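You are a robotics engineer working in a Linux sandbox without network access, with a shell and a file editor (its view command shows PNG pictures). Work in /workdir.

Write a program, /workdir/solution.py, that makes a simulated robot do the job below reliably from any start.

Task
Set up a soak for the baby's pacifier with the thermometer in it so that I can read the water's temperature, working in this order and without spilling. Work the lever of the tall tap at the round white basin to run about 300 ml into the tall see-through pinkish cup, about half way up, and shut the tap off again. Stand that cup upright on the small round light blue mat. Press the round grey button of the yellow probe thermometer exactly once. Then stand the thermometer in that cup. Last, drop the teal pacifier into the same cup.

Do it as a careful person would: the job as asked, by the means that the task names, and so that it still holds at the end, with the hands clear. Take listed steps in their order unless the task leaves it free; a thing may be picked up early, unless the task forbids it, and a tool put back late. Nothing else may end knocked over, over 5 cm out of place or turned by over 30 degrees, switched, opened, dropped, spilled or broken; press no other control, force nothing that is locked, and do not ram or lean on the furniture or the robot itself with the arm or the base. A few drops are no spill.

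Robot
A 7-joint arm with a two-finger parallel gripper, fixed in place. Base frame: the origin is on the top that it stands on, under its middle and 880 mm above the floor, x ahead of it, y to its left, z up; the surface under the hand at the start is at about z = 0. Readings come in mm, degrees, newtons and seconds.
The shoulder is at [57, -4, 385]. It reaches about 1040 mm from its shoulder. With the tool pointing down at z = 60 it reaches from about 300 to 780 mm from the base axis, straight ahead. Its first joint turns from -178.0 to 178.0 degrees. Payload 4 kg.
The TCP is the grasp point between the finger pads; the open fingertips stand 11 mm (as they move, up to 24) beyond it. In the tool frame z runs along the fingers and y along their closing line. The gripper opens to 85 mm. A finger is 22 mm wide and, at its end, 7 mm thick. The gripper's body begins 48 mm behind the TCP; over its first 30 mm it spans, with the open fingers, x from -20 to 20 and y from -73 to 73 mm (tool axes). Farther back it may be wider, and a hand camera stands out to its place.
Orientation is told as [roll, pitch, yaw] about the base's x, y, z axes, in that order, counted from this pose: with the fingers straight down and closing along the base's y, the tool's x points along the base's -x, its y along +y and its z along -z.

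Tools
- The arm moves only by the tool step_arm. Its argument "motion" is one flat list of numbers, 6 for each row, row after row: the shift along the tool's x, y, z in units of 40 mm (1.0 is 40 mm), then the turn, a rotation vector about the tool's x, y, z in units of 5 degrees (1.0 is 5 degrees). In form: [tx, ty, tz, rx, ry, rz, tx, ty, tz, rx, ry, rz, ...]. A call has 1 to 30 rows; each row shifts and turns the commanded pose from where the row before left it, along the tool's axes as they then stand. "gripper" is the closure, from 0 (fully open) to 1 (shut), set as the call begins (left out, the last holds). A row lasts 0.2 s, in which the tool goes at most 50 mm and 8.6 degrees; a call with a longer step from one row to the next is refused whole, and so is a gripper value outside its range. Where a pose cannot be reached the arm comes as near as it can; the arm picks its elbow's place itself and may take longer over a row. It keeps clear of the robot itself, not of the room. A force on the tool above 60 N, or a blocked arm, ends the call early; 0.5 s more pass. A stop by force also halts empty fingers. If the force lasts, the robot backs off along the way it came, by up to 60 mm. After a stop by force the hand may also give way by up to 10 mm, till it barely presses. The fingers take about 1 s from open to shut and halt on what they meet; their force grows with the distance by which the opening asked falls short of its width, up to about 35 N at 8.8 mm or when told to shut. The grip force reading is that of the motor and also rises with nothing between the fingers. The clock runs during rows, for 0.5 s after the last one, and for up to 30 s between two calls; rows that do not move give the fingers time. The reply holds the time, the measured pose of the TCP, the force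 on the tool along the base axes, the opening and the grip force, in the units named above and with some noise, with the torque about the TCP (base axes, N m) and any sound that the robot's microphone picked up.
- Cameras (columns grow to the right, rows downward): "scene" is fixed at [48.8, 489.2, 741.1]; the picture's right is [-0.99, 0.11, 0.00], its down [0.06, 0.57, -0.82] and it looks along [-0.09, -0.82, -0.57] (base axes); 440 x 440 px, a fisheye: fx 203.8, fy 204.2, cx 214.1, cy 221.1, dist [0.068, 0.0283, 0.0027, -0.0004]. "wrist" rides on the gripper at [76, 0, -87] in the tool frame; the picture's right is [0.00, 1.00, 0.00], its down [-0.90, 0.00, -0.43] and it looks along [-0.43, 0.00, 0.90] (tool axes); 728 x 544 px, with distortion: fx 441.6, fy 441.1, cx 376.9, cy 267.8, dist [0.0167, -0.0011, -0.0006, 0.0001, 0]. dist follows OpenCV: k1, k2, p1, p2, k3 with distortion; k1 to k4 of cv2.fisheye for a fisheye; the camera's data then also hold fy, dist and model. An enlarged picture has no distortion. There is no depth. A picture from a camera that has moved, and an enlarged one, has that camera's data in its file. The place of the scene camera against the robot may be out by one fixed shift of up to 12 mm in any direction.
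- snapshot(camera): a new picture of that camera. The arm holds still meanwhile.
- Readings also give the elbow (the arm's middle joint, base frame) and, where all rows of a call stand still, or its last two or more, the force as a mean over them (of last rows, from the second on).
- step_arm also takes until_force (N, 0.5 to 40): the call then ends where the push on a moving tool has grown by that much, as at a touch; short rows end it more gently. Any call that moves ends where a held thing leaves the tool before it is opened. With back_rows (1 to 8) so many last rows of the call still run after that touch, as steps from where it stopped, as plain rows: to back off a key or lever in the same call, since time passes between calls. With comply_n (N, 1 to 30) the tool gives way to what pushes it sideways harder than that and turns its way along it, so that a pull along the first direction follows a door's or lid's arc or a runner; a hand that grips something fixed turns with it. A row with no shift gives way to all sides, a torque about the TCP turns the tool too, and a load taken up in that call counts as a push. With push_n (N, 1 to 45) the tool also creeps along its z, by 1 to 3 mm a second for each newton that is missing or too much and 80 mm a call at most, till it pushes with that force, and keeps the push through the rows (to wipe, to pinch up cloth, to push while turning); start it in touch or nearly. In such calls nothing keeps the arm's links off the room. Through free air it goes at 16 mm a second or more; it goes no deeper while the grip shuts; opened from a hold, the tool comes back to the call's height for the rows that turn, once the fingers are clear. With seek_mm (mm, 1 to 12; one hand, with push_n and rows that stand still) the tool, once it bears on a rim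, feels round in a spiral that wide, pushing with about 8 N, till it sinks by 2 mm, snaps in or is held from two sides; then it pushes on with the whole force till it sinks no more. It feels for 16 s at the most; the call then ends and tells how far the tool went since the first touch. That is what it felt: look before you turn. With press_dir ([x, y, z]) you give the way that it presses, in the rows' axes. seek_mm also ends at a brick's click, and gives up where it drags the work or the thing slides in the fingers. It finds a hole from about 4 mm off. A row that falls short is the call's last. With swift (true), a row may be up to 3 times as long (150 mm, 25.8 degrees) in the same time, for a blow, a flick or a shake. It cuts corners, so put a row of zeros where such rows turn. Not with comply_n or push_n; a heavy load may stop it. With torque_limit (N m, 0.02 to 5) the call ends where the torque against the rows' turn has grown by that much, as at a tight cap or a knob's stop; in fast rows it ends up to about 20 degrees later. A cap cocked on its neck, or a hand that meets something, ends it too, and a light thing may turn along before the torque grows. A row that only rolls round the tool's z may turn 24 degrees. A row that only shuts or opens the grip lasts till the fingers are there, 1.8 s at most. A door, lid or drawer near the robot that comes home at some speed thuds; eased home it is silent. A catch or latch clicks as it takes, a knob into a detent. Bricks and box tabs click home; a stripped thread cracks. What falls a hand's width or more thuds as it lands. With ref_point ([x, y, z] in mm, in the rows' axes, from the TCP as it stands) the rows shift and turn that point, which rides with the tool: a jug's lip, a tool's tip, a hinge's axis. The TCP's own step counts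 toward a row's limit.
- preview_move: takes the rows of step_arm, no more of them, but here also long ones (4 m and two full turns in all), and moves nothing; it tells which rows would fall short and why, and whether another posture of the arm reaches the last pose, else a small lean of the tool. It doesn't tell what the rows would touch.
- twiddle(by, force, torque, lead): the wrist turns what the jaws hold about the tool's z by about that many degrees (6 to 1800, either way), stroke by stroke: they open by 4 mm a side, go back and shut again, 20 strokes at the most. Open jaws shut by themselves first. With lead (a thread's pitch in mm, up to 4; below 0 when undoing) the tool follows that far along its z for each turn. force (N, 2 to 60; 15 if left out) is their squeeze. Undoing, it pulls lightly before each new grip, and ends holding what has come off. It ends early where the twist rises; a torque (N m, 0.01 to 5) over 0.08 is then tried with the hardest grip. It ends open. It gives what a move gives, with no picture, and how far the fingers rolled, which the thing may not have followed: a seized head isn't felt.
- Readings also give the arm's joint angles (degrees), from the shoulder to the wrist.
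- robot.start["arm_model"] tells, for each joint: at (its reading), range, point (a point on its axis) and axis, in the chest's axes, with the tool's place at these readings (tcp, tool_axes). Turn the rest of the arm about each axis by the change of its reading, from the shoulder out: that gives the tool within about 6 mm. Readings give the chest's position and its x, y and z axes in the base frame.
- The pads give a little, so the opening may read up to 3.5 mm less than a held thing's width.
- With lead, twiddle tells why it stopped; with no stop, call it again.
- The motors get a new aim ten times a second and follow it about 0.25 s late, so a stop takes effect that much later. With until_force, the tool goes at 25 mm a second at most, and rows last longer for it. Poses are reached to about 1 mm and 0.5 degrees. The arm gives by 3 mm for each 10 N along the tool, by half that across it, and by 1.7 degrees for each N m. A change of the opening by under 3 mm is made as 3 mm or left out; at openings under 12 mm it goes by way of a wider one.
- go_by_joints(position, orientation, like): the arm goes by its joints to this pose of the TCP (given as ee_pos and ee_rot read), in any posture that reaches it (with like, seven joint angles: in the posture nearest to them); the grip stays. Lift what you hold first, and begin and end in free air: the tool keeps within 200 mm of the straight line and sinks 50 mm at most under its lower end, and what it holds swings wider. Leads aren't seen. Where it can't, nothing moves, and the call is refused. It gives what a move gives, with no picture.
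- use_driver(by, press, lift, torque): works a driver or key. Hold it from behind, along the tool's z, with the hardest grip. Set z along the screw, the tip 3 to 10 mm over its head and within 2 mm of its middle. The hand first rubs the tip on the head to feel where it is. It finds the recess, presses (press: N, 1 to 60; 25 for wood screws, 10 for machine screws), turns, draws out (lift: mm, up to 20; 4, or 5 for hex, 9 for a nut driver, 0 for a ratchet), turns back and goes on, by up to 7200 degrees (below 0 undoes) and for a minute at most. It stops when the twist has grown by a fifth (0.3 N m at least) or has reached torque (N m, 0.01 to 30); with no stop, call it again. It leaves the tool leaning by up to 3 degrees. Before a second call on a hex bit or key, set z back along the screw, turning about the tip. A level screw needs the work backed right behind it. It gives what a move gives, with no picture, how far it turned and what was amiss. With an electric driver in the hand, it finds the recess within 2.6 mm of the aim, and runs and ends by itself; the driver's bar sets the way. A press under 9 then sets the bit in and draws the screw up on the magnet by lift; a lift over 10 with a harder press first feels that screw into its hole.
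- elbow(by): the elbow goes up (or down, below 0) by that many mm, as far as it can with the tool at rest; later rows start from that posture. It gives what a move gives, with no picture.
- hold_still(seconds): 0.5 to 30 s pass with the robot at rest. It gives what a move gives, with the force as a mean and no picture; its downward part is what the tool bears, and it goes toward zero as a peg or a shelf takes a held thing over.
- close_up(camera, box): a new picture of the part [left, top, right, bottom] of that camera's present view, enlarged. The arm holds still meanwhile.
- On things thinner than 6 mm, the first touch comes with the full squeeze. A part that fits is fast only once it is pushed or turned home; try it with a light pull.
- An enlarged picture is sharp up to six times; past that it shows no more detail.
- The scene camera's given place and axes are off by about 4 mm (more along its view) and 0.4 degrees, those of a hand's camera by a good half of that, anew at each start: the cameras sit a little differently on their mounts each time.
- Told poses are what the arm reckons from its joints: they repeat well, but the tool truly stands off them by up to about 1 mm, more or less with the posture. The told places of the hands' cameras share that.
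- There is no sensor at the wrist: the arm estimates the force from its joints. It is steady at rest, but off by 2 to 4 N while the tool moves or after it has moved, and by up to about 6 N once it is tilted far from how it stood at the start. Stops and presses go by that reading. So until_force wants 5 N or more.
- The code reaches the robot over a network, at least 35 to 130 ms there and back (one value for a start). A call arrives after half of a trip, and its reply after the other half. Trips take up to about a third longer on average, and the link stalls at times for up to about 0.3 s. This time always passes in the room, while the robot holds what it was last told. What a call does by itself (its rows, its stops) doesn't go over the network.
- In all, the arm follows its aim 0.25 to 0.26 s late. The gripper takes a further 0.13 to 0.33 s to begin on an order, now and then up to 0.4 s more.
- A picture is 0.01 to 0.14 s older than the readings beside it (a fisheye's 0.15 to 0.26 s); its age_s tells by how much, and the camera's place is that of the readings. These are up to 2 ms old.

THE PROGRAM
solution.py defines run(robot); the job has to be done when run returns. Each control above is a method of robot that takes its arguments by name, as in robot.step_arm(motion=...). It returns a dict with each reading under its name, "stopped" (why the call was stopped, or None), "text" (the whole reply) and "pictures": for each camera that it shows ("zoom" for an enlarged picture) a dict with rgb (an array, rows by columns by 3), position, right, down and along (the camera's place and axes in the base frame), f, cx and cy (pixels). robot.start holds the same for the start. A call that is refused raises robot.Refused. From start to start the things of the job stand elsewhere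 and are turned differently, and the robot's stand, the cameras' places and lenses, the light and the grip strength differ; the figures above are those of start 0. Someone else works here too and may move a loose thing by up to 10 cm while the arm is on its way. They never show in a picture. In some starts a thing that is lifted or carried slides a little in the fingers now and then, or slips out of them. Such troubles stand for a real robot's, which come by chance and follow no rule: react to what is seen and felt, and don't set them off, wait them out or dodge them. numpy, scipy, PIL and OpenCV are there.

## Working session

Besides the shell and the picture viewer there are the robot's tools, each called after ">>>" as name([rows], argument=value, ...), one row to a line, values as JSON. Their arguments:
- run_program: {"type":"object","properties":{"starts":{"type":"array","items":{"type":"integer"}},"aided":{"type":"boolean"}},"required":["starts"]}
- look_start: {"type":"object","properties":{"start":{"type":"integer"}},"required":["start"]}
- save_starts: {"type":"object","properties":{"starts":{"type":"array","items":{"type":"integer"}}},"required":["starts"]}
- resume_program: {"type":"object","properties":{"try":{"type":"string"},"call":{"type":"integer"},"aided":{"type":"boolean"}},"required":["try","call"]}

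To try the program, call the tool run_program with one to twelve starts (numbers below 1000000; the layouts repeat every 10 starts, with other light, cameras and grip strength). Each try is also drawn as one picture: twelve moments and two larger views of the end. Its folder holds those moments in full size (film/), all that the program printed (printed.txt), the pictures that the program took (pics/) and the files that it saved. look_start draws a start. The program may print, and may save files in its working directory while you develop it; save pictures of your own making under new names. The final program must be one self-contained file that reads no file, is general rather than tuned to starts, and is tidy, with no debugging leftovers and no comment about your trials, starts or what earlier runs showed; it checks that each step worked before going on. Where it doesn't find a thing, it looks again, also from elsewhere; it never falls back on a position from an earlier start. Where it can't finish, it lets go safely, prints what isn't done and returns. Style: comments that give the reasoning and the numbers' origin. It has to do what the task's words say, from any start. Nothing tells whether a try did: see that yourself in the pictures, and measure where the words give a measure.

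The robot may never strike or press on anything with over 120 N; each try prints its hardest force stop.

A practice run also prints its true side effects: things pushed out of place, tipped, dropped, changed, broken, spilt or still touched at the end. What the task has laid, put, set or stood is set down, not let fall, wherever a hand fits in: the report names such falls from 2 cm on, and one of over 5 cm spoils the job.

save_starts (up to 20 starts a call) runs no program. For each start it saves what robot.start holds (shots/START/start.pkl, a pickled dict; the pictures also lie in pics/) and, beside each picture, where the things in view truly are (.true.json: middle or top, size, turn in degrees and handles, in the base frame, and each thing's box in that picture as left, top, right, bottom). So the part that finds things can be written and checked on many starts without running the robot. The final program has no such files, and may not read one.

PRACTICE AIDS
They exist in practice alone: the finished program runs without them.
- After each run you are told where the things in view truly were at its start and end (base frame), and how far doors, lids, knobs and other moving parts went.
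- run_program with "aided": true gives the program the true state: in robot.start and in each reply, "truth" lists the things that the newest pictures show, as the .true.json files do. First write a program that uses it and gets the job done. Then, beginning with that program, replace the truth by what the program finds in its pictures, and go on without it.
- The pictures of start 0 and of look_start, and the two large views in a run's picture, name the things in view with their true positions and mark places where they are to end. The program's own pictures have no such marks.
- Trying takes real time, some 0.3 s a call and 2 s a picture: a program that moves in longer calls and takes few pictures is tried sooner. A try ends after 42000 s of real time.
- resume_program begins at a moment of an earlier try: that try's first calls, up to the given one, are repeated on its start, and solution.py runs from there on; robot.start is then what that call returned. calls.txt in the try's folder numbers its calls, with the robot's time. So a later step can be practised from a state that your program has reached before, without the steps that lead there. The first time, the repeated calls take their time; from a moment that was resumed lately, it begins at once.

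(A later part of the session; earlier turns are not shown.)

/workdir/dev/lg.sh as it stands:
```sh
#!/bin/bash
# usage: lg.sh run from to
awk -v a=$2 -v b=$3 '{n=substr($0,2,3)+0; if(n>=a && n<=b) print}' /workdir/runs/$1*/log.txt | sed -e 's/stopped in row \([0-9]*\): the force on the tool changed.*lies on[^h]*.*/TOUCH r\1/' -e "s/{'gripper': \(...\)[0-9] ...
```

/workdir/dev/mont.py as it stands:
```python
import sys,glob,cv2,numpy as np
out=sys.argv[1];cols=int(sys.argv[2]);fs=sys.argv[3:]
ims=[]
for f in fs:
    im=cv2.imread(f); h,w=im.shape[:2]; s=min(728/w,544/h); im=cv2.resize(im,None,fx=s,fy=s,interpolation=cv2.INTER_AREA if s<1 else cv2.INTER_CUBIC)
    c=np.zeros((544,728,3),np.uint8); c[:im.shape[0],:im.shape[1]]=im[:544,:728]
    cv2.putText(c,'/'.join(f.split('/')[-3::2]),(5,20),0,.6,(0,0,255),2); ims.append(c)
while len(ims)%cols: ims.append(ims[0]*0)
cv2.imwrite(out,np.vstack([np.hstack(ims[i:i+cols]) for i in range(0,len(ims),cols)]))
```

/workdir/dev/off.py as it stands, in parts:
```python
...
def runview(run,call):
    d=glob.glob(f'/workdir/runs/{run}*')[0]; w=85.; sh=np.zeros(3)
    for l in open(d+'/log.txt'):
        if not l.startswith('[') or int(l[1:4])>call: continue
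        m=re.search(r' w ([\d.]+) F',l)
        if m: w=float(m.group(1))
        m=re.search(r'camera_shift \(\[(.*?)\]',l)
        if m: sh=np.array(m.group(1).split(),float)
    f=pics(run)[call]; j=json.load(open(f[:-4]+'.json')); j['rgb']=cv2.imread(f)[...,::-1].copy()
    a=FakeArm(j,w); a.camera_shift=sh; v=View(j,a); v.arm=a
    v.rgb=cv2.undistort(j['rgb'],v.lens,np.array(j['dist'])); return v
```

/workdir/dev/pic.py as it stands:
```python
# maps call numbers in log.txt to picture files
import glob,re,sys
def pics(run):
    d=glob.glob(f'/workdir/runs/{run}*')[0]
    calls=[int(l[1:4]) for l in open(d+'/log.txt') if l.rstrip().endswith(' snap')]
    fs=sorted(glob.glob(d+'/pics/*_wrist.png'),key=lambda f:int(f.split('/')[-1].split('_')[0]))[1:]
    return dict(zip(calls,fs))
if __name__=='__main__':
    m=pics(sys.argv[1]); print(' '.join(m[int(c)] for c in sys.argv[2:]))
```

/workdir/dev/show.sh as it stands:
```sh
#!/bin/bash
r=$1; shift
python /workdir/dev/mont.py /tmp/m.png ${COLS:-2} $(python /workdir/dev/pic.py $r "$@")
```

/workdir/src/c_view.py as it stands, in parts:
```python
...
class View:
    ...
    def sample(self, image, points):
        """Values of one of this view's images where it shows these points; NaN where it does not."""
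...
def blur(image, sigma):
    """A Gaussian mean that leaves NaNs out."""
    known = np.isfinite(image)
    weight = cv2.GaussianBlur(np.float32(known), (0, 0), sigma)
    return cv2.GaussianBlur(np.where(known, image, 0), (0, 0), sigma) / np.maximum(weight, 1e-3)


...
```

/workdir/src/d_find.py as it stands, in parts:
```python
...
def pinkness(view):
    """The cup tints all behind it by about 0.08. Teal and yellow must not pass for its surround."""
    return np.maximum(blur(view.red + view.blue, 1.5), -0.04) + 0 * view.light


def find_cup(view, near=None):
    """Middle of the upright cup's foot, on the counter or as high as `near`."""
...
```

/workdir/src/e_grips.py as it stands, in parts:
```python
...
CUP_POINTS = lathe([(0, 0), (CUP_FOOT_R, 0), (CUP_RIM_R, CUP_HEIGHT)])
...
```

>>> run_program(starts=[101,102,103,104,105])

```text
start 101: the program ran to its end; ended at 406 s after 223 calls; force stops 0; side effects: none; picture: runs/018_start101/film.png
truly, at the start (base frame, mm): measuring cup middle [641.0, 59.0, 68.0], turned 63.0 degrees; drip mat middle [533.0, -152.0, 2.0], turned -123.0 degrees; probe thermometer start button middle [425.0, 87.0, 16.0], slid to -0.0 (shut 0.0, open 2.0); probe thermometer middle [441.0, 15.0, 7.0], turned -77.0 degrees; pacifier middle [555.0, -60.0, 17.0], turned 70.0 degrees; toothpaste tube middle [357.0, -514.0, 558.0], turned -171.0 degrees; toothpaste tube middle [258.0, -549.0, 558.0], turned 174.0 degrees; lens solution bottle middle [137.0, -514.0, 546.0], turned -162.0 degrees; toothpaste tube middle [356.0, -589.0, 558.0], turned 169.0 degrees; worn toothbrush head middle [110.0, -312.0, 186.0], turned 180.0 degrees; lens solution bottle middle [138.0, -592.0, 546.0], turned 168.0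 degrees; ultrasonic cleaner lid middle [300.0, -414.0, 106.0], turned to -0.0 degrees (shut 0.0, open 105.0); vitamin bottle middle [358.0, -514.0, 823.0], turned -163.0 degrees; battery cover middle [515.0, -417.0, 162.0], turned to -0.0 degrees (shut 0.0, open 120.0); ultrasonic cleaner start button middle [240.0, -332.0, 53.0], slid to -0.0 (shut 0.0, open 3.0)
truly, at the end (base frame, mm): measuring cup middle [533.0, -152.0, 72.0], turned 21.0 degrees; drip mat middle [533.0, -152.0, 2.0], turned -123.0 degrees; probe thermometer start button middle [545.0, -184.0, 153.0], slid to -0.0 (shut 0.0, open 2.0); probe thermometer middle [535.0, -161.0, 84.0], turned 112.0 degrees; pacifier middle [522.0, -133.0, 72.0], turned -61.0 degrees; gold bangle middle [420.0, -225.0, 9.0], turned -180.0 degrees; jewelry dish middle [380.0, -225.0, 7.0], turned -180.0 degrees; battery middle [440.0, -310.0, 25.0], turned -180.0 degrees; rechargeable battery middle [480.0, -330.0, 25.0], turned -180.0 degrees; automatic soap dispenser middle [515.0, -369.0, 85.0], turned -180.0 degrees; silver brooch middle [340.0, -250.0, 11.0], turned 180.0 degrees; ultrasonic cleaner lid middle [300.0, -414.0, 106.0], turned to -0.0 degrees (shut 0.0, open 105.0); dental retainer middle [243.0, -228.0, 5.0], turned -160.0 degrees; ultrasonic cleaner middle [300.0, -400.0, 50.0], turned -180.0 degrees; worn toothbrush head middle [110.0, -312.0, 186.0], turned 180.0 degrees
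truly, parts that move: probe thermometer start button slides from 0 (shut) to 2 (open) mm: -0 at the start, -0 to -0 on the way, -0 at the end; ultrasonic cleaner lid turns from 0 (shut) to 105 (open) degrees: -0 at the start, -0 to -0 on the way, -0 at the end; battery cover turns from 0 (shut) to 120 (open) degrees: -0 at the start, -0 to -0 on the way, -0 at the end; ultrasonic cleaner start button slides from 0 (shut) to 3 (open) mm: -0 at the start, -0 to -0 on the way, -0 at the end; toothpaste tube lid turns from 0 (shut) to 150 (open) degrees: -0 at the start, -0 to -0 on the way, -0 at the end; toothpaste tube lid turns from 0 (shut) to 150 (open) degrees: -0 at the start, -0 to -0 on the way, -0 at the end; counter tap turns from 0 (shut) to 45 (open) degrees: 0 at the start, 0 to 12.5 on the way, 0 at the end; electric toothbrush start button slides from 0 (shut) to 2 (open) mm: -0 at the start, -0 to -0 on the way, -0 at the end
The cup holds about 304 ml.
All done.

start 102: the program ran to its end; ended at 256 s after 138 calls; force stops 0; side effects: none; picture: runs/018_start102/film.png
truly, at the start (base frame, mm): measuring cup middle [548.0, -447.0, 68.0], turned -134.0 degrees; drip mat middle [325.0, -572.0, 2.0], turned 3.0 degrees; probe thermometer middle [273.0, -269.0, 7.0], turned -46.0 degrees; pacifier middle [401.0, -471.0, 17.0], turned -112.0 degrees
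truly, at the end (base frame, mm): measuring cup middle [548.0, -447.0, 68.0], turned -134.0 degrees; drip mat middle [325.0, -572.0, 2.0], turned 3.0 degrees; probe thermometer middle [273.0, -269.0, 7.0], turned -46.0 degrees; pacifier middle [401.0, -471.0, 17.0], turned -112.0 degrees; makeup mirror glass middle [-407.0, -39.0, 212.0], turned to 0.0 degrees (shut 0.0, open 180.0); wax tablet middle [-301.0, 39.0, 8.0], turned -135.0 degrees; powder brush middle [-196.0, -52.0, 8.0], turned 133.0 degrees; wax tablet middle [-341.0, 65.0, 8.0], turned -115.0 degrees; blush brush middle [-227.0, -83.0, 8.0], turned 138.0 degrees; wax tablet middle [-350.0, -11.0, 8.0], turned -95.0 degrees; lighted makeup mirror middle [-407.0, -39.0, 106.0], turned 135.0 degrees; makeup brush washer start button middle [-293.0, -139.0, 25.0], slid to -0.0 (shut 0.0, open 3.0); wax spatula middle [-424.0, 106.0, 2.0], turned -145.0 degrees; washer pad middle [-251.0, -180.0, 37.0], turned to 0.0 degrees (shut 0.0, open 360.0); makeup brush washer middle [-260.0, -171.0, 45.0], turned 135.0 degrees; ultraviolet sanitizer box start button middle [-438.0, -99.0, 43.0], slid to -0.0 (shut 0.0, open 3.0)
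truly, parts that move: battery cover turns from 0 (shut) to 120 (open) degrees: -0 at the start, -0 to -0 on the way, -0 at the end; counter tap turns from 0 (shut) to 45 (open) degrees: 0 at the start, 0 to 0 on the way, 0 at the end; ultrasonic cleaner lid turns from 0 (shut) to 105 (open) degrees: -0 at the start, -0 to -0 on the way, -0 at the end; ultrasonic cleaner start button slides from 0 (shut) to 3 (open) mm: -0 at the start, -0 to -0 on the way, -0 at the end; probe thermometer start button slides from 0 (shut) to 2 (open) mm: -0 at the start, -0 to -0 on the way, -0 at the end; electric toothbrush start button slides from 0 (shut) to 2 (open) mm: -0 at the start, -0 to -0 on the way, -0 at the end; makeup mirror glass turns from 0 (shut) to 180 (open) degrees: 0 at the start, 0 to 0 on the way, 0 at the end; ultraviolet sanitizer box lid turns from 0 (shut) to 105 (open) degrees: -0 at the start, -0 to -0 on the way, -0 at the end
Trying to run 300 ml into the cup: the cup was never where it had just been seen.
Trying to run 300 ml into the cup: the fingers closed to 0 mm, so not on the cup.
Trying to run 300 ml into the cup: the cup was never where it had just been seen.
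Trying to run 300 ml into the cup: the arm has no clear way to the cup.
Not done: run 300 ml into the cup; stand the cup on the mat; press the thermometer's button; stand the thermometer in the cup; drop the pacifier into the cup.

start 103: the program ran to its end; ended at 376 s after 196 calls; force stops 0; side effects: none; picture: runs/018_start103/film.png
truly, at the start (base frame, mm): measuring cup middle [445.0, 513.0, 68.0], turned 59.0 degrees; drip mat middle [524.0, 367.0, 2.0], turned 84.0 degrees; probe thermometer middle [262.0, 224.0, 7.0], turned -158.0 degrees; pacifier middle [758.0, 72.0, 17.0], turned -97.0 degrees; battery cover middle [695.0, 105.0, 162.0], turned to -0.0 degrees (shut 0.0, open 120.0); automatic soap dispenser middle [660.0, 139.0, 85.0], turned -135.0 degrees; gold bangle middle [491.0, 173.0, 9.0], turned -135.0 degrees; battery middle [566.0, 128.0, 25.0], turned -135.0 degrees; rechargeable battery middle [608.0, 142.0, 25.0], turned -135.0 degrees; ultrasonic cleaner lid middle [540.0, -45.0, 106.0], turned to -0.0 degrees (shut 0.0, open 105.0); jewelry dish middle [463.0, 145.0, 7.0], turned -135.0 degrees; silver brooch middle [453.0, 99.0, 11.0], turned -135.0 degrees; worn toothbrush head middle [334.0, -108.0, 186.0], turned -135.0 degrees
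truly, at the end (base frame, mm): measuring cup middle [527.0, 369.0, 72.0], turned 23.0 degrees; drip mat middle [524.0, 367.0, 2.0], turned 84.0 degrees; probe thermometer start button middle [554.0, 389.0, 163.0], slid to -0.0 (shut 0.0, open 2.0); probe thermometer middle [545.0, 383.0, 90.0], turned -145.0 degrees; pacifier middle [517.0, 359.0, 61.0], turned 31.0 degrees; gold bangle middle [491.0, 173.0, 9.0], turned -135.0 degrees; battery cover middle [692.0, 102.0, 162.0], turned to -0.0 degrees (shut 0.0, open 120.0); jewelry dish middle [463.0, 145.0, 7.0], turned -135.0 degrees; battery middle [566.0, 128.0, 25.0], turned -135.0 degrees; rechargeable battery middle [608.0, 142.0, 25.0], turned -135.0 degrees; automatic soap dispenser middle [660.0, 138.0, 85.0], turned -138.0 degrees; silver brooch middle [453.0, 99.0, 11.0], turned -135.0 degrees; dental retainer middle [368.0, 46.0, 5.0], turned -115.0 degrees; ultrasonic cleaner lid middle [540.0, -45.0, 106.0], turned to -0.0 degrees (shut 0.0, open 105.0)
truly, parts that move: battery cover turns from 0 (shut) to 120 (open) degrees: -0 at the start, -0 to -0 on the way, -0 at the end; ultrasonic cleaner lid turns from 0 (shut) to 105 (open) degrees: -0 at the start, -0 to -0 on the way, -0 at the end; counter tap turns from 0 (shut) to 45 (open) degrees: 0 at the start, 0 to 13 on the way, 0 at the end; probe thermometer start button slides from 0 (shut) to 2 (open) mm: -0 at the start, -0 to -0 on the way, -0 at the end; ultrasonic cleaner start button slides from 0 (shut) to 3 (open) mm: -0 at the start, -0 to -0 on the way, -0 at the end; electric toothbrush start button slides from 0 (shut) to 2 (open) mm: -0 at the start, -0 to -0 on the way, -0 at the end; tweezers leg turns from 0 (shut) to 6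 (open) degrees: -0 at the start, -0 to -0 on the way, -0 at the end
The cup holds about 304 ml.
All done.

start 104: the program ran to its end; ended at 398 s after 197 calls; force stops 0; side effects: none; picture: runs/018_start104/film.png
truly, at the start (base frame, mm): measuring cup middle [814.0, 48.0, 68.0], turned -161.0 degrees; drip mat middle [516.0, 42.0, 2.0], turned 167.0 degrees; probe thermometer start button middle [373.0, 13.0, 16.0], slid to -0.0 (shut 0.0, open 2.0); probe thermometer middle [377.0, -60.0, 7.0], turned -87.0 degrees; pacifier middle [754.0, -435.0, 17.0], turned -55.0 degrees
truly, at the end (base frame, mm): measuring cup middle [518.0, 41.0, 72.0], turned -82.0 degrees; drip mat middle [516.0, 42.0, 2.0], turned 167.0 degrees; probe thermometer start button middle [542.0, 20.0, 163.0], slid to -0.0 (shut 0.0, open 2.0); probe thermometer middle [535.0, 27.0, 91.0], turned 138.0 degrees; gold bangle middle [520.0, -225.0, 9.0], turned 180.0 degrees; jewelry dish middle [480.0, -225.0, 7.0], turned 180.0 degrees; silver brooch middle [440.0, -250.0, 11.0], turned 180.0 degrees; dental retainer middle [343.0, -228.0, 5.0], turned -160.0 degrees; worn toothbrush head middle [210.0, -313.0, 186.0], turned 180.0 degrees
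truly, parts that move: probe thermometer start button slides from 0 (shut) to 2 (open) mm: -0 at the start, -0 to -0 on the way, -0 at the end; toothpaste tube lid turns from 0 (shut) to 150 (open) degrees: -0 at the start, -0 to -0 on the way, -0 at the end; counter tap turns from 0 (shut) to 45 (open) degrees: 0 at the start, 0 to 12.8 on the way, 0 at the end; ultrasonic cleaner lid turns from 0 (shut) to 105 (open) degrees: -0 at the start, -0 to -0 on the way, -0 at the end; battery cover turns from 0 (shut) to 120 (open) degrees: -0 at the start, -0 to -0 on the way, -0 at the end; ultrasonic cleaner start button slides from 0 (shut) to 3 (open) mm: -0 at the start, -0 to -0 on the way, -0 at the end; electric toothbrush start button slides from 0 (shut) to 2 (open) mm: -0 at the start, -0 to -0 on the way, -0 at the end; nail care drawer slides from 0 (shut) to 380 (open) mm: 0 at the start, 0 to 0 on the way, 0 at the end
The cup holds about 293 ml.
Trying to drop the pacifier into the cup: the pacifier is not seen in the cup.
All done.

start 105: the program ran to its end; ended at 362 s after 181 calls; force stops 0; side effects: none; picture: runs/018_start105/film.png
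truly, at the start (base frame, mm): measuring cup middle [354.0, 432.0, 68.0], turned 168.0 degrees; drip mat middle [600.0, 307.0, 2.0], turned 151.0 degrees; probe thermometer middle [224.0, 154.0, 7.0], turned -146.0 degrees; pacifier middle [449.0, 289.0, 17.0], turned -72.0 degrees; worn toothbrush head middle [369.0, -72.0, 186.0], turned -135.0 degrees; ultrasonic cleaner lid middle [576.0, -10.0, 106.0], turned to -0.0 degrees (shut 0.0, open 105.0); toothpaste tube middle [687.0, -40.0, 558.0], turned -126.0 degrees; electric toothbrush start button middle [360.0, -63.0, 100.0], slid to -0.0 (shut 0.0, open 2.0); ultrasonic cleaner start button middle [475.0, 6.0, 53.0], slid to -0.0 (shut 0.0, open 3.0); battery cover middle [730.0, 140.0, 162.0], turned to -0.0 degrees (shut 0.0, open 120.0); toothpaste tube middle [641.0, -135.0, 558.0], turned -141.0 degrees; lens solution bottle middle [531.0, -196.0, 546.0], turned -117.0 degrees; silver brooch middle [488.0, 135.0, 11.0], turned -135.0 degrees; dental retainer middle [403.0, 82.0, 5.0], turned -115.0 degrees; electric toothbrush middle [371.0, -74.0, 83.0], turned -135.0 degrees; jewelry dish middle [498.0, 181.0, 7.0], turned -135.0 degrees
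truly, at the end (base frame, mm): measuring cup middle [599.0, 309.0, 72.0], turned 129.0 degrees; drip mat middle [600.0, 307.0, 2.0], turned 151.0 degrees; probe thermometer start button middle [627.0, 325.0, 163.0], slid to -0.0 (shut 0.0, open 2.0); probe thermometer middle [618.0, 321.0, 90.0], turned -154.0 degrees; pacifier middle [586.0, 297.0, 59.0], turned -96.0 degrees; battery cover middle [730.0, 140.0, 162.0], turned to -0.0 degrees (shut 0.0, open 120.0); automatic soap dispenser middle [696.0, 174.0, 85.0], turned -135.0 degrees; gold bangle middle [527.0, 209.0, 9.0], turned -135.0 degrees; battery middle [601.0, 163.0, 25.0], turned -135.0 degrees; rechargeable battery middle [643.0, 177.0, 25.0], turned -135.0 degrees; jewelry dish middle [498.0, 181.0, 7.0], turned -135.0 degrees; silver brooch middle [488.0, 135.0, 11.0], turned -135.0 degrees; ultrasonic cleaner lid middle [576.0, -10.0, 106.0], turned to -0.0 degrees (shut 0.0, open 105.0); ultrasonic cleaner middle [566.0, 0.0, 50.0], turned -135.0 degrees; dental retainer middle [403.0, 82.0, 5.0], turned -115.0 degrees; counter tap middle [952.0, 273.0, 152.0], turned to 0.0 degrees (shut 0.0, open 45.0)
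truly, parts that move: ultrasonic cleaner lid turns from 0 (shut) to 105 (open) degrees: -0 at the start, -0 to -0 on the way, -0 at the end; electric toothbrush start button slides from 0 (shut) to 2 (open) mm: -0 at the start, -0 to -0 on the way, -0 at the end; ultrasonic cleaner start button slides from 0 (shut) to 3 (open) mm: -0 at the start, -0 to -0 on the way, -0 at the end; battery cover turns from 0 (shut) to 120 (open) degrees: -0 at the start, -0 to -0 on the way, -0 at the end; counter tap turns from 0 (shut) to 45 (open) degrees: 0 at the start, 0 to 13.7 on the way, 0 at the end; probe thermometer start button slides from 0 (shut) to 2 (open) mm: -0 at the start, -0 to -0 on the way, -0 at the end; nail care drawer slides from 0 (shut) to 380 (open) mm: 0 at the start, 0 to 0 on the way, 0 at the end; tweezers leg turns from 0 (shut) to 6 (open) degrees: -0 at the start, -0 to -0 on the way, -0 at the end
The cup holds about 298 ml.
All done.
```

```bash
cd /workdir; sed -i 's#/workdir/runs/$1\*/log.txt#/workdir/runs/*$1/log.txt#' dev/lg.sh; sed -i "s#/workdir/runs/{run}\*'#/workdir/runs/*{run}'#" dev/pic.py dev/off.py; dev/lg.sh 102 0 90 | grep -v "snap\|step [123] p\|find_[tpm]"
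```

```text
[ 0 0.0] > survey ()
[ 1 3.2] go_b p [ 403.7 -134.9 550.4] w 85.1 F [ 0.2 -1.1 -0.5] q [ -21 -3 1 85 0 83 -160] 
[ 2 3.2] < find_drain S([842.2 206.3 0. ], 0.12, 0.0) 
[ 3 6.5] go_b p [ 177. -349.8 549.9] w 85.1 F [ 1.2 0.1 -0.6] q [ -69 -3 3 85 0 83 -160] 
[ 4 6.5] < find_drain S([ 474.3 -795.5 0. ], 0.85, 0.0) 
[ 5 12.2] go_b p [ 415.4 -485.2 529. ] w 85.1 F [ 1.1 -0.8 0.5] q [-30 12 10 95 54 39 -74] 
[ 5 12.2] < reach look at [ 474. -796. 200.] way 18 of 90 cost 5.0 gap [60.] cpu 0.2
[ 6 12.2] < camera_shift ([-2.7 1.9 0.4], 0.89) 
[ 7 12.2] < find_drain S([ 472. -802. 0.], 0.81, 0.0) 
[ 7 12.2] < fit_basin (Basin([ 472.9 -796.1], -44.8), 0.80) 
[ 7 12.2] < find_basin (Basin([ 472.9 -796.1], -44.8), 0.80) 
[ 8 16.3] go_b p [ 384.9 -617. 425.3] w 85.1 F [ 1.5 -1.3 1.8] q [ -37 33 10 94 91 41 -121] 
[ 8 16.3] < reach look at [ 360. -910. 240.] way 0 of 90 cost 0.0 gap [60.] cpu 0.2
[ 9 16.3] < fit_basin (Basin([ 473.5 -796.2], -44.9), 0.83) 
[ 10 21.2] go_b p [ 193.3 -600.5 384.5] w 85.1 F [1. 0.1 0.4] q [-61 26 3 90 44 44 -56] 
[ 11 25.2] go_b p [ 164.3 -574.7 419.1] w 85.1 F [-0.1 0.2 0.4] q [-82 19 -1 87 -4 46 10] 
[ 11 25.2] < reach look at [ 198. -691. 0.] way 0 of 90 cost 0.0 gap [60.] cpu 0.5
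[ 21 31.1] < find_cup S([ 549.5 -446.7 0. ], 0.41, 0.0) 
[ 21 31.1] < find_cup S([ 550.3 -445.5 0. ], 0.38, 0.0) 
[ 21 31.1] < find_cup S([ 548.5 -446.8 0. ], 0.40, 0.0) 
[ 22 43.5] go_b p [ 391.2 -424.2 419.9] w 85.1 F [-0.5 -2.3 -0.3] q [-55 13 -1 95 -4 44 8] 
[ 22 43.5] < reach look at [ 473. -513. 0.] way 0 of 90 cost 0.0 gap [60.] cpu 0.5
[ 32 49.3] < find_cup S([ 547.5 -448.4 0. ], 0.81, 0.0) 
[ 33 61.4] go_b p [ 173.5 -344.8 436. ] w 85.1 F [-0.2 -0.7 -0.5] q [-72 -2 8 105 -10 65 42] 
[ 33 61.4] < reach look at [ 197. -365. 0.] way 42 of 90 cost 13.0 gap [60.] cpu 0.3
[ 43 67.4] < find_cup S([-241.7 -186.1 0. ], 0.44, 0.0) 
[ 43 67.4] < find_cup S([-242.9 -193.3 0. ], 0.37, 0.0) 
[ 43 67.4] < find_cup S([-242.7 -182. 0. ], 0.46, 0.0) 
[ 43 67.4] > fill_cup ()
[ 43 67.4] > cup_under_spout ()
[ 43 67.4] > move_cup ([ 424.1 -845.8 12. ])
[ 43 67.4] > take (cup, function, 38)
[ 43 67.4] > come_over (cup, function, 38)
[ 43 67.4] > locate (cup)
[ 44 84.0] go_b p [-245.2 -183.1 320.9] w 85.1 F [ 1.9 -0.6 -0.4] q [-143 8 8 116 -3 50 9] 
[ 44 84.0] < reach look at [-243. -182. 62.] way 15 of 90 cost 24.0 gap [60.] cpu 0.2
[ 45 84.0] < find_cup S([-257.4 -169.8 0. ], 0.69, 0.0) 
[ 45 84.0] < locate S([-257.4 -169.8 0. ], 0.69, 0.0) 
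[ 46 87.5] go_b p [-139.2 -323.2 215.5] w 85.1 F [0.1 0.4 0.2] q [-120 18 7 135 -46 9 23] 
[ 47 91.0] go_b p [-266.1 -212.9 201.9] w 85.1 F [ 2.9 1. -1. ] q [-120 31 -3 132 -102 -40 36] 
[ 48 92.8] step 2 g0.5 p [-266.3 -213.2 202. ] w 38.1 F [ 2.4 0.5 -0.1] 
[ 48 92.8] < reach the cup way 6 of 11 cost 5.6 gap [60.] cpu 0.2
[ 49 92.8] < find_cup S([-264.9 -174.8 0. ], 0.40, 0.0) 
[ 49 92.8] > locate (cup)
[ 50 95.4] go_b p [-110.8 -199.9 273.2] w 38.1 F [ 2.4 1.2 -0.3] q [ -86 16 -5 140 -128 -55 27] 
[ 51 97.3] step 2 g0.0 p [-110.9 -199.8 273. ] w 85.1 F [ 2.5 1.2 -0.3] 
[ 51 97.3] < reach look at [-257. -170. 62.] way 54 of 90 cost 11.2 gap [60.] cpu 0.2
[ 52 97.3] < find_cup S([-199.4 -165.6 0. ], 0.51, 0.0) 
[ 52 97.3] < locate S([-199.4 -165.6 0. ], 0.51, 0.0) 
[ 53 99.9] go_b p [-204.1 -209.7 201.3] w 85.1 F [ 2.1 2.1 -0.3] q [-107 29 0 140 -99 -39 26] 
[ 54 101.7] step 2 g0.5 p [-203. -210.1 201.5] w 38.4 F [3.1 1.7 0.6] 
[ 54 101.7] < reach the cup way 6 of 11 cost 5.6 gap [60.] cpu 0.2
[ 55 101.7] < find_cup S([-248. -173.1 0. ], 0.51, 0.0) 
[ 55 101.7] > locate (cup)
[ 56 104.4] go_b p [-100.4 -199.2 273. ] w 38.4 F [1.5 0.1 1. ] q [ -87 16 -10 141 -128 -56 25] 
[ 57 106.3] step 2 g0.0 p [-100.6 -199.1 272.8] w 85.1 F [1.5 0. 1. ] 
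[ 57 106.3] < reach look at [-248. -173. 62.] way 54 of 90 cost 11.2 gap [60.] cpu 0.3
[ 58 106.3] < find_cup S([-196. -166. 0.], 0.47, 0.0) 
[ 58 106.3] < locate S([-196. -166. 0.], 0.47, 0.0) 
[ 59 108.9] go_b p [-199.9 -210.1 201.8] w 85.1 F [1.9 0.2 1.2] q [-106 29 0 141 -99 -39 26] 
[ 60 110.7] step 2 g0.5 p [-199.8 -210.3 201.9] w 38.4 F [1.9 0.2 1.1] 
[ 60 110.7] < reach the cup way 6 of 11 cost 5.6 gap [60.] cpu 0.2
[ 61 110.7] < find_cup S([-244.7 -174.3 0. ], 0.52, 0.0) 
[ 61 110.7] > locate (cup)
[ 62 113.5] go_b p [ -96.9 -199.2 273.4] w 38.4 F [ 2.2 0.1 -1.1] q [ -82 16 -4 141 -129 -56 26] 
[ 63 115.2] step 2 g0.0 p [ -97. -199.1 273.2] w 84.8 F [ 2.2 0. -1.1] 
[ 63 115.2] < reach look at [-245. -174. 62.] way 54 of 90 cost 11.2 gap [60.] cpu 0.3
[ 64 115.2] < find_cup S([-194.9 -165.5 0. ], 0.49, 0.0) 
[ 64 115.2] < locate S([-194.9 -165.5 0. ], 0.49, 0.0) 
[ 65 117.9] go_b p [-198.9 -209.5 201.6] w 84.8 F [ 2.1 -0.5 0.3] q [-107 29 -1 141 -99 -39 26] 
[ 66 119.6] step 2 g0.5 p [-198.9 -209.8 201.8] w 38.4 F [ 2.2 -0.5 0.3] 
[ 66 119.6] < reach the cup way 6 of 11 cost 5.6 gap [60.] cpu 0.2
[ 67 119.6] < find_cup S([-244.7 -174. 0. ], 0.50, 0.0) 
[ 67 119.6] < come_over FAILED the cup was never where it had just been seen
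[ 67 119.6] < take FAILED the cup was never where it had just been seen
[ 67 119.6] < move_cup FAILED the cup was never where it had just been seen
[ 67 119.6] < cup_under_spout FAILED the cup was never where it had just been seen
[ 67 119.6] < fill_cup FAILED the cup was never where it had just been seen
[ 67 119.6] > recover ()
[ 67 119.6] > make_sure_tap_is_shut ()
[ 67 119.6] > fill_cup ()
[ 67 119.6] > cup_under_spout ()
[ 67 119.6] > move_cup ([ 424.1 -845.8 12. ])
[ 67 119.6] > take (cup, function, 38)
[ 67 119.6] > come_over (cup, function, 38)
[ 67 119.6] > locate (cup)
[ 68 122.3] go_b p [ -97.3 -199. 273.8] w 38.4 F [1.5 0.7 1.2] q [ -82 16 -5 141 -129 -56 26] 
[ 69 124.1] step 2 g0.0 p [ -97.4 -199. 273.3] w 85.1 F [1.3 1. 0. ] 
[ 69 124.1] < reach look at [-245. -174. 62.] way 54 of 90 cost 11.2 gap [60.] cpu 0.2
[ 70 124.1] < find_cup S([-215. -189.6 0. ], 0.45, 0.0) 
[ 70 124.1] < locate S([-215. -189.6 0. ], 0.45, 0.0) 
[ 71 126.6] go_b p [-217.8 -233.5 201.8] w 85.1 F [2.2 0.8 0.5] q [-111 30 -4 136 -99 -41 31] 
[ 72 128.4] step 2 g0.5 p [-217.7 -233.5 201.9] w 38.4 F [2.2 0.7 0.4] 
[ 72 128.4] < reach the cup way 6 of 11 cost 5.6 gap [60.] cpu 0.1
[ 73 128.4] < find_cup S([-230.4 -191.3 0. ], 0.50, 0.0) 
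[ 73 128.4] > locate (cup)
[ 74 134.3] go_b p [-207. -151.4 316.8] w 38.4 F [ 0.1 -0.9 0.4] q [-155 -2 7 130 -18 40 54] 
[ 75 136.0] step 2 g0.0 p [-206.9 -151.4 316.6] w 85.1 F [ 0.2 -1. 0.4] 
[ 75 136.0] < reach look at [-230. -191. 62.] way 48 of 90 cost 21.7 gap [60.] cpu 0.2
[ 76 136.0] < find_cup S([-256. -186.9 0. ], 0.47, 0.0) 
[ 76 136.0] < locate S([-256. -186.9 0. ], 0.47, 0.0) 
[ 77 138.6] go_b p [-173.8 -350.1 264.8] w 85.1 F [ 0.9 -0.2 0.7] q [-138 14 -5 130 -46 16 52] 
[ 78 142.2] go_b p [-262.8 -230.7 201.8] w 85.1 F [ 1.6 1.5 -0.5] q [-118 32 -2 131 -102 -40 38] 
[ 79 143.9] step 2 g0.5 p [-262.8 -230.8 201.7] w 38.1 F [ 1.5 1.4 -0.5] 
[ 79 143.9] < reach the cup way 6 of 11 cost 5.6 gap [60.] cpu 0.2
[ 80 143.9] < find_cup S([-266.8 -181.3 0. ], 0.41, 0.0) 
[ 80 143.9] > locate (cup)
[ 81 148.4] go_b p [-261.2 -211.6 249.6] w 38.1 F [1.1 0.3 0.1] q [-140 12 8 138 -45 4 27] 
[ 82 151.2] go_b p [-218.4 -159.4 316.5] w 38.1 F [-0.7 0.7 -0.1] q [-142 -3 11 131 -4 35 12] 
[ 83 152.9] step 2 g0.0 p [-218.5 -159.5 316.4] w 85.1 F [-0.6 0.7 0.1] 
[ 83 152.9] < reach look at [-256. -187. 62.] way 12 of 90 cost 16.7 gap [60.] cpu 0.2
[ 84 152.9] < find_cup S([-243.2 -161.1 0. ], 0.63, 0.0) 
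[ 84 152.9] < locate S([-243.2 -161.1 0. ], 0.63, 0.0) 
[ 85 159.3] go_b p [-252.1 -204.5 202.1] w 85.1 F [1.2 0.7 0. ] q [-116 31 -1 134 -102 -40 34] 
[ 86 161.0] step 2 g0.5 p [-252.2 -204.5 201.9] w 38.4 F [ 1. 0.6 -0.1] 
[ 86 161.0] < reach the cup way 6 of 11 cost 5.6 gap [60.] cpu 0.1
[ 87 161.0] < find_cup S([-262.6 -171.7 0. ], 0.39, 0.0) 
[ 87 161.0] > locate (cup)
[ 88 163.8] go_b p [ -96.3 -191.1 273.6] w 38.4 F [ 0.5 0.4 -0.4] q [ -82 16 -5 141 -130 -56 25] 
[ 89 165.8] step 2 g0.0 p [ -96.4 -191.1 273.4] w 84.8 F [ 0.5 0.3 -0.4] 
[ 89 165.8] < reach look at [-243. -161. 62.] way 54 of 90 cost 11.2 gap [60.] cpu 0.2
[ 90 165.8] < find_cup S([-241.4 -182.7 0. ], 0.48, 0.0) 
[ 90 165.8] < locate S([-241.4 -182.7 0. ], 0.48, 0.0) 
```

```bash
cd /workdir; dev/show.sh 102 39 45 52 84
```

```text
(no output)
```

View /tmp/m.png

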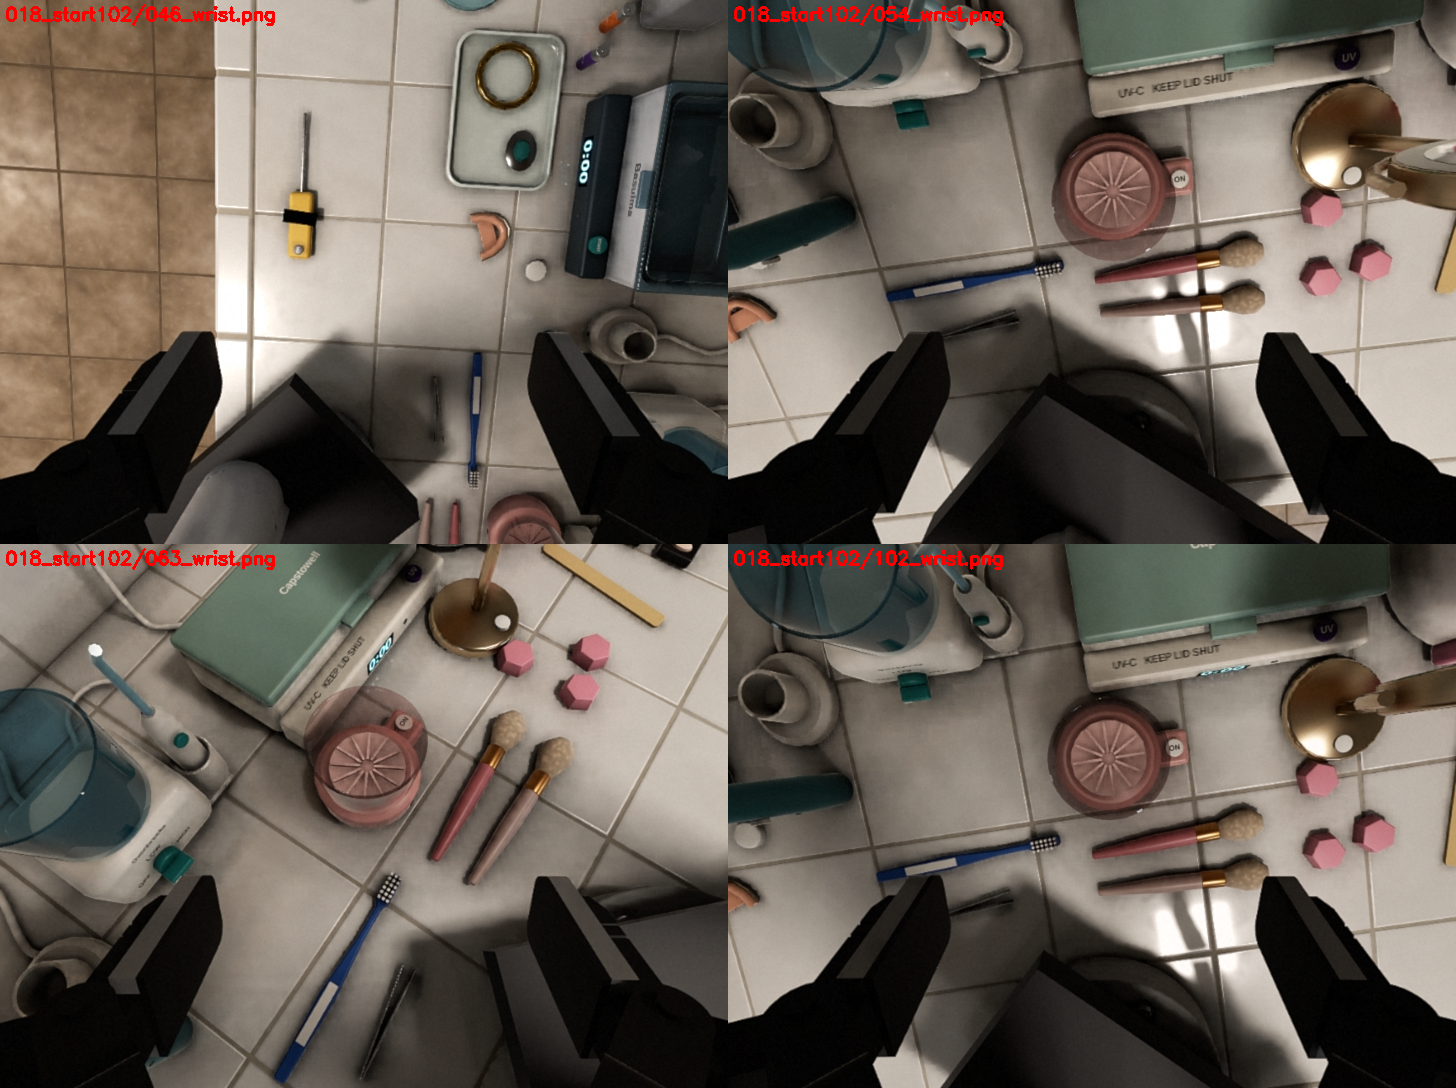

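```bash
cd /workdir; cat > dev/l8.py <<'EOF'
exec(open('/workdir/dev/off.py').read())
def st(v,near=None):
    s=find_cup(v,near); x=v.sample(pinkness(v),s.place+CUP_POINTS[::7]); r=v.sample(blur(v.red,1.5),s.place+CUP_POINTS[::7])
    return '%s %.2f pink %s red %s'%(s.place,s.score,np.nanpercentile(x,[10,50,90]).round(2).tolist(),np.nanpercentile(r,[10,50,90]).round(2).tolist())
for c in (39,45,49,52,84,24): print(c,st(runview('102',c)))
for r in ('101','103','104','105','017_start0'):
    cs=[int(l[1:4]) for l in open(glob.glob(f'runs/*{r}/log.txt')[0]) if 'locate S' in l]
    P=pics(r)
    for c in cs[:2]: print(r,c,st(runview(r,c)))
EOF
python dev/l8.py
```

```text
39 [-242.7 -182.     0. ] 0.46 pink [0.23, 0.29, 0.32] red [0.0, 0.3, 0.34]
45 [-257.8 -168.9    0. ] 0.71 pink [0.01, 0.2, 0.33] red [0.04, 0.22, 0.38]
49 [-246.7 -177.4    0. ] 0.41 pink [0.0, 0.21, 0.33] red [0.0, 0.16, 0.37]
52 [-199.5 -165.6    0. ] 0.51 pink [0.01, 0.04, 0.39] red [0.01, 0.06, 0.39]
84 [-261.5 -185.6    0. ] 0.53 pink [-0.0, 0.2, 0.33] red [0.02, 0.21, 0.36]
24 [ 547.5 -448.4    0. ] 0.81 pink [0.01, 0.03, 0.05] red [0.02, 0.06, 0.19]
101 51 [638.6  59.7   0. ] 0.90 pink [-0.0, 0.04, 0.06] red [0.01, 0.06, 0.14]
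101 68 [ 815.4 -304.7    0. ] 0.68 pink [0.04, 0.07, 0.11] red [0.03, 0.07, 0.11]
103 42 [445.7 513.8   0. ] 0.78 pink [0.01, 0.04, 0.06] red [0.01, 0.05, 0.11]
103 59 [834.7 397.6   0. ] 0.59 pink [0.03, 0.07, 0.11] red [0.03, 0.06, 0.1]
104 44 [815.6  47.7   0. ] 0.82 pink [0.01, 0.05, 0.07] red [0.02, 0.05, 0.06]
104 61 [ 916.5 -310.3    0. ] 0.63 pink [0.04, 0.07, 0.11] red [0.03, 0.06, 0.1]
105 42 [351.8 430.8   0. ] 0.91 pink [0.01, 0.05, 0.07] red [0.02, 0.05, 0.08]
105 59 [865.1 435.3   0. ] 0.69 pink [0.03, 0.06, 0.1] red [0.03, 0.07, 0.11]
017_start0 42 [738.5  50.4   0. ] 0.72 pink [0.0, 0.02, 0.05] red [0.01, 0.04, 0.09]
017_start0 59 [ 921.5 -309.1    0. ] 0.58 pink [0.03, 0.06, 0.1] red [0.03, 0.06, 0.11]
```

```bash
cd /workdir; dev/lg.sh 104 160 200 | grep -v "snap"; dev/lg.sh 103 160 200 | grep -v "snap"
```

```text
[160 329.0] < coloured_points arr(686, 3) 
[160 329.0] < thermometer_in_cup arr(686, 3) 
[160 329.0] > drop_pacifier (False)
[160 329.0] > lower_pacifier ()
[160 329.0] > take (pacifier, function, 32)
[160 329.0] > come_over (pacifier, function, 32)
[160 329.0] > locate (pacifier)
[161 332.7] go_b p [ 690.5 -387.8 197.7] w 84.9 F [-1.8 2.4 1.2] q [-32 52 0 70 -3 30 5] 
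[161 332.7] < reach look at [ 760. -426. 15.] way 0 of 90 cost 0.0 gap [37.] cpu 0.3
[162 332.7] < find_pacifier S([ 760.8 -429.2 26. ], 0.93, 118.7) 
[162 332.7] < locate S([ 760.8 -429.2 26. ], 0.93, 118.7) 
[163 337.1] go_b p [ 733.5 -447.7 226.2] w 84.9 F [-1.1 1.7 0.5] q [-34 57 -3 58 9 32 27] 
[164 338.9] go_b p [ 738.9 -423.6 78.9] w 84.9 F [-1.8 2. -0.8] q [-38 75 -9 41 0 44 49] 
[165 340.9] step 2 g0.6 p [ 739.2 -423.5 79.6] w 32.0 F [-1.8 1.5 -1. ] 
[165 340.9] < reach the pacifier way 1582 of 2520 cost 8.7 gap [24.] cpu 1.7
[166 340.9] < find_pacifier S([ 761.5 -430.1 26. ], 0.97, 131.8) 
[167 342.5] step 1 p [ 741. -424. 80.2] w 32.0 F [-1.7 1.3 -1. ] 
[167 342.5] < come_over (([ 740.2 -424.4 79.9], arr(3, 3)), ([ 755.6 -428.5 41.1], arr(3, 3))) cpu 3.2
[168 345.0] step 9 {'until_force': 8} p [ 755. -429.3 41. ] w 32.0 F [-2.1 2.3 -1.4] 
[169 346.6] step 2 g1.0 p [ 755.4 -429. 41. ] w 11.5 F [-2.4 2.4 -0.9] 
[169 346.6] < take ([ 0.3 -0.4 16.2], arr(3, 3)) cpu 3.2
[170 347.5] step 1 p [ 755.2 -428.8 48.4] w 11.5 F [-2.1 2. -1. ] 
[171 348.6] step 2 p [ 740.2 -424.9 80.5] w 11.5 F [-1.3 2.6 1.1] 
[171 348.6] > locate (cup)
[172 354.1] go_b p [ 784.4 -397.3 534.1] w 11.5 F [-3.9 0.3 0.4] q [-50 39 -35 70 47 11 36] 
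[172 354.1] REFUSED go_by_joints it found no way there; nothing moved
[173 358.2] go_b p [416.4 32.8 303.8] w 11.5 F [-0.7 3.3 -0.2] q [ 1 -1 -4 139 2 11 -2] 
[173 358.2] < reach look at [518. 41. 66.] way 6 of 90 cost 8.0 gap [60.] cpu 2.2
[174 358.2] < find_cup S([515.7 40.7 4. ], 0.58, 0.0) 
[174 358.2] < locate S([515.7 40.7 4. ], 0.58, 0.0) cpu 2.4
[174 358.2] > thermometer_in_cup ()
[175 359.9] go_b p [440.5 34.7 288.3] w 11.5 F [-3.8 3. 0.5] q [ 1 5 -4 134 2 14 -3] 
[175 359.9] < reach look at [516. 41. 104.] way 15 of 90 cost 24.0 gap [60.] cpu 0.3
[177 362.2] go_b p [469.8 36.8 297.8] w 11.5 F [-4.3 1.4 -0.2] q [ 6 11 1 120 0 32 -1] 
[177 362.2] < reach look at [516. 41. 104.] way 0 of 90 cost 0.0 gap [60.] cpu 0.3
[178 362.2] < coloured_points arr(775, 3) 
[178 362.2] < thermometer_in_cup arr(775, 3) 
[179 367.4] go_b p [505.6 53. 266.2] w 11.5 F [-1.6 2.6 -1. ] q [ 34 28 18 104 19 49 -70] 
[179 367.4] < reach the cup way 75 of 90 cost 7.5 gap [60.] cpu 0.5
[180 372.2] step 21 {'until_force': 7} p [505.4 51.8 166.2] w 11.5 F [-0.5 2.7 0.2] 
[180 372.2] > release ((([505. 52.5 266. ], arr(3, 3)), ([505.6 53. 266.2], arr(3, 3))))
[181 373.6] step 2 g0.6 p [505.3 51.8 166.2] w 32.4 F [-0.3 2.8 0.4] 
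[182 375.5] step 6 p [504.4 52.4 266.6] w 32.4 F [-1.5 0.2 -0.8] 
[182 375.5] > pacifier_in_cup ()
[183 379.5] go_b p [ 592.8 -170.9 173.8] w 32.4 F [-2.7 2.3 0.5] q [ -9 38 15 116 66 -12 -38] 
[184 383.3] go_b p [405.2 -88.4 208.6] w 32.4 F [-2.6 3. -0.2] q [-55 48 8 127 111 -70 -2] 
[185 385.3] step 2 g0.0 p [405.2 -88.4 208.4] w 85.1 F [-2.5 3.2 -0.1] 
[185 385.3] < reach look at [516. 41. 104.] way 72 of 90 cost 11.2 gap [60.] cpu 0.2
[187 389.4] go_b p [ 568.7 -185.3 232.2] w 85.1 F [-2.8 2.3 -0.2] q [-26 30 3 123 55 -19 -1] 
[188 393.0] go_b p [469.7 37.6 298.4] w 85.1 F [-1.8 0.9 -0.5] q [ 5 11 0 120 1 32 -2] 
[188 393.0] < reach look at [516. 41. 104.] way 0 of 90 cost 0.0 gap [60.] cpu 0.3
[189 393.0] < coloured_points arr(5, 3) 
[189 393.0] < pacifier_in_cup False 
[189 393.0] < drop_pacifier FAILED the pacifier is not seen in the cup
[189 393.0] > recover ()
[189 393.0] > make_sure_tap_is_shut ()
[189 393.0] > drop_pacifier (True)
[189 393.0] > pacifier_in_cup ()
[190 395.3] go_b p [440.2 34.6 288.4] w 85.1 F [-2.4 3.2 -0.2] q [ 5 5 0 134 2 14 -3] 
[190 395.3] < reach look at [516. 41. 104.] way 15 of 90 cost 24.0 gap [60.] cpu 0.3
[192 397.5] go_b p [470.1 36.8 298.4] w 85.1 F [-2.8 3.5 -0.1] q [ 5 11 0 120 1 32 -1] 
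[192 397.5] < reach look at [516. 41. 104.] way 0 of 90 cost 0.0 gap [60.] cpu 0.3
[193 397.5] < coloured_points arr(438, 3) 
[193 397.5] < pacifier_in_cup True 
[193 397.5] real 1563
[160 309.9] step 29 {'until_force': 7} p [524.8 366.9 194.9] w 27.9 F [-0.6 1.2 1.1] 
[161 309.9] < fit_held_thermometer (([534.6 374. 117.5], arr(3, 3)), 0.88) 
[162 313.7] step 9 {'until_force': 7} p [540.3 379.3 173.7] w 27.9 F [-0.3 0.9 -1.6] 
[162 313.7] > release ((([504.9 353.6 250.6], arr(3, 3)), ([504.9 353.6 290.6], arr(3, 3))))
[163 315.5] step 2 g0.3 p [540.3 379.2 173.5] w 52.1 F [-0.2 0.9 -1.2] 
[164 317.2] step 5 p [504.9 353.4 251.4] w 52.1 F [-1. 0.6 -0.6] 
[165 318.4] step 3 p [505.4 354.6 290.5] w 52.1 F [-2.4 -0.4 -1.8] 
[165 318.4] > thermometer_in_cup ()
[166 320.7] go_b p [437.2 306.7 270.8] w 52.1 F [0.7 0.3 0.5] q [ 48 18 8 130 -10 -6 4] 
[167 322.3] step 2 g0.0 p [437.3 306.6 270.7] w 85.1 F [1.1 0.3 0.4] 
[167 322.3] < reach look at [528. 370. 104.] way 12 of 90 cost 16.7 gap [60.] cpu 0.3
[169 325.9] go_b p [489.2 343.5 297.8] w 85.1 F [-1.8 1.7 -0.8] q [40 27 0 95 2 40 -5] 
[169 325.9] < reach look at [528. 370. 104.] way 0 of 90 cost 0.0 gap [60.] cpu 0.3
[170 325.9] < coloured_points arr(773, 3) 
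[170 325.9] < thermometer_in_cup arr(773, 3) 
[170 325.9] > drop_pacifier (False)
[170 325.9] > lower_pacifier ()
[170 325.9] > take (pacifier, function, 32)
[170 325.9] > come_over (pacifier, function, 32)
[170 325.9] > locate (pacifier)
[171 328.8] go_b p [681.5 91.6 257.2] w 85.1 F [-0.5 -0.9 -1.4] q [ 26 37 18 91 4 29 -32] 
[171 328.8] < reach look at [768. 69. 15.] way 19 of 90 cost 15.0 gap [29.] cpu 0.3
[172 328.8] < find_pacifier S([767.4 68.7 26. ], 0.95, 81.3) 
[172 328.8] < locate S([767.4 68.7 26. ], 0.95, 81.3) 
[173 335.4] go_b p [768.1 78.2 80.6] w 85.1 F [0.6 1.6 1.3] q [ 11 82 5 19 5 82 -16] 
[174 337.2] step 2 g0.6 p [768.2 78.4 80. ] w 31.5 F [0.3 1.3 0.4] 
[174 337.2] < reach the pacifier way 1212 of 2520 cost 2.4 gap [27.] cpu 2.0
[175 337.2] < find_pacifier S([766.7 69. 26. ], 0.88, 90.0) 
[176 338.8] step 1 p [767.3 77.7 80.1] w 31.5 F [ 2.1 1.6 -1.3] 
[176 338.8] < come_over (([767.5 78.5 80.2], arr(3, 3)), ([766.9 71.2 38.8], arr(3, 3))) cpu 3.6
[177 341.2] step 9 {'until_force': 8} p [767.1 72.2 39.6] w 31.5 F [0.5 0.7 1. ] 
[178 342.8] step 2 g1.0 p [766.8 71.9 38.8] w 11.6 F [ 2.4 -0.3 -0.2] 
[178 342.8] < take ([ 0.1 0.6 13.1], arr(3, 3)) cpu 3.6
[179 343.6] step 1 p [766.6 71.8 47. ] w 13.7 F [ 0.5 -0.9 -1.8] 
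[180 344.6] step 2 p [767.5 78.4 80.7] w 11.6 F [-1.6 0. -2.2] 
[180 344.6] > locate (cup)
[181 347.3] go_b p [780.8 218.7 223.8] w 11.6 F [-0.4 -0.3 -0.9] q [ 27 57 10 55 10 49 -18] 
[182 351.0] go_b p [443.7 310.9 304.2] w 11.6 F [ 1.1 0. -2.9] q [ 43 15 2 119 7 16 -12] 
[182 351.0] < reach look at [528. 370. 66.] way 6 of 90 cost 8.0 gap [60.] cpu 0.4
[183 351.0] < find_cup S([527.3 368.1 4. ], 0.58, 0.0) 
[183 351.0] < locate S([527.3 368.1 4. ], 0.58, 0.0) 
[183 351.0] > thermometer_in_cup ()
[184 353.5] go_b p [437.1 305.1 270.8] w 11.6 F [-2.5 1.2 0. ] q [ 50 18 11 130 -1 -6 -5] 
[184 353.5] < reach look at [527. 368. 104.] way 12 of 90 cost 16.7 gap [60.] cpu 0.4
[186 357.2] go_b p [489.3 341.4 297.8] w 11.6 F [-1.2 1.1 -2.2] q [39 27 1 95 1 41 -4] 
[186 357.2] < reach look at [527. 368. 104.] way 0 of 90 cost 0.0 gap [60.] cpu 0.3
[187 357.2] < coloured_points arr(753, 3) 
[187 357.2] < thermometer_in_cup arr(753, 3) 
[188 359.0] go_b p [514.6 362. 262.3] w 11.6 F [ 0.8 0.9 -0.6] q [47 34 6 90 11 42 -7] 
[188 359.0] < reach the cup way 71 of 90 cost 14.7 gap [55.] cpu 0.4
[189 363.6] step 20 {'until_force': 7} p [513.5 361.8 163.9] w 11.6 F [0.1 2.4 1.3] 
[189 363.6] > release ((([514.7 361.9 263.3], arr(3, 3)), ([514.6 362. 262.3], arr(3, 3))))
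[190 365.1] step 2 g0.6 p [513.5 361.7 164. ] w 31.5 F [0.2 2.4 1.5] 
[191 366.9] step 6 p [515.5 362.7 263.9] w 31.5 F [-0.1 0.3 -2.7] 
[191 366.9] > pacifier_in_cup ()
[192 370.5] go_b p [437.5 305.1 271. ] w 31.5 F [ 0.7 3.2 -0.1] q [ 49 18 9 130 -9 -6 4] 
[193 372.5] step 2 g0.0 p [437.6 305.3 271. ] w 84.7 F [ 0.6 3.2 -0.1] 
[193 372.5] < reach look at [527. 368. 104.] way 12 of 90 cost 16.7 gap [60.] cpu 0.3
[195 376.1] go_b p [489.1 341.8 298.3] w 85.1 F [ 0.4 0.7 -0.7] q [40 27 0 95 2 40 -5] 
[195 376.1] < reach look at [527. 368. 104.] way 0 of 90 cost 0.0 gap [60.] cpu 0.3
[196 376.1] < coloured_points arr(288, 3) 
[196 376.1] < pacifier_in_cup True 
[196 376.1] real 1607
```

```bash
cd /workdir; COLS=2 dev/show.sh 104 186 189 191 193; cp /tmp/m.png /tmp/m1.png; dev/show.sh 103 172 175 194 196
```

```text
(no output)
```

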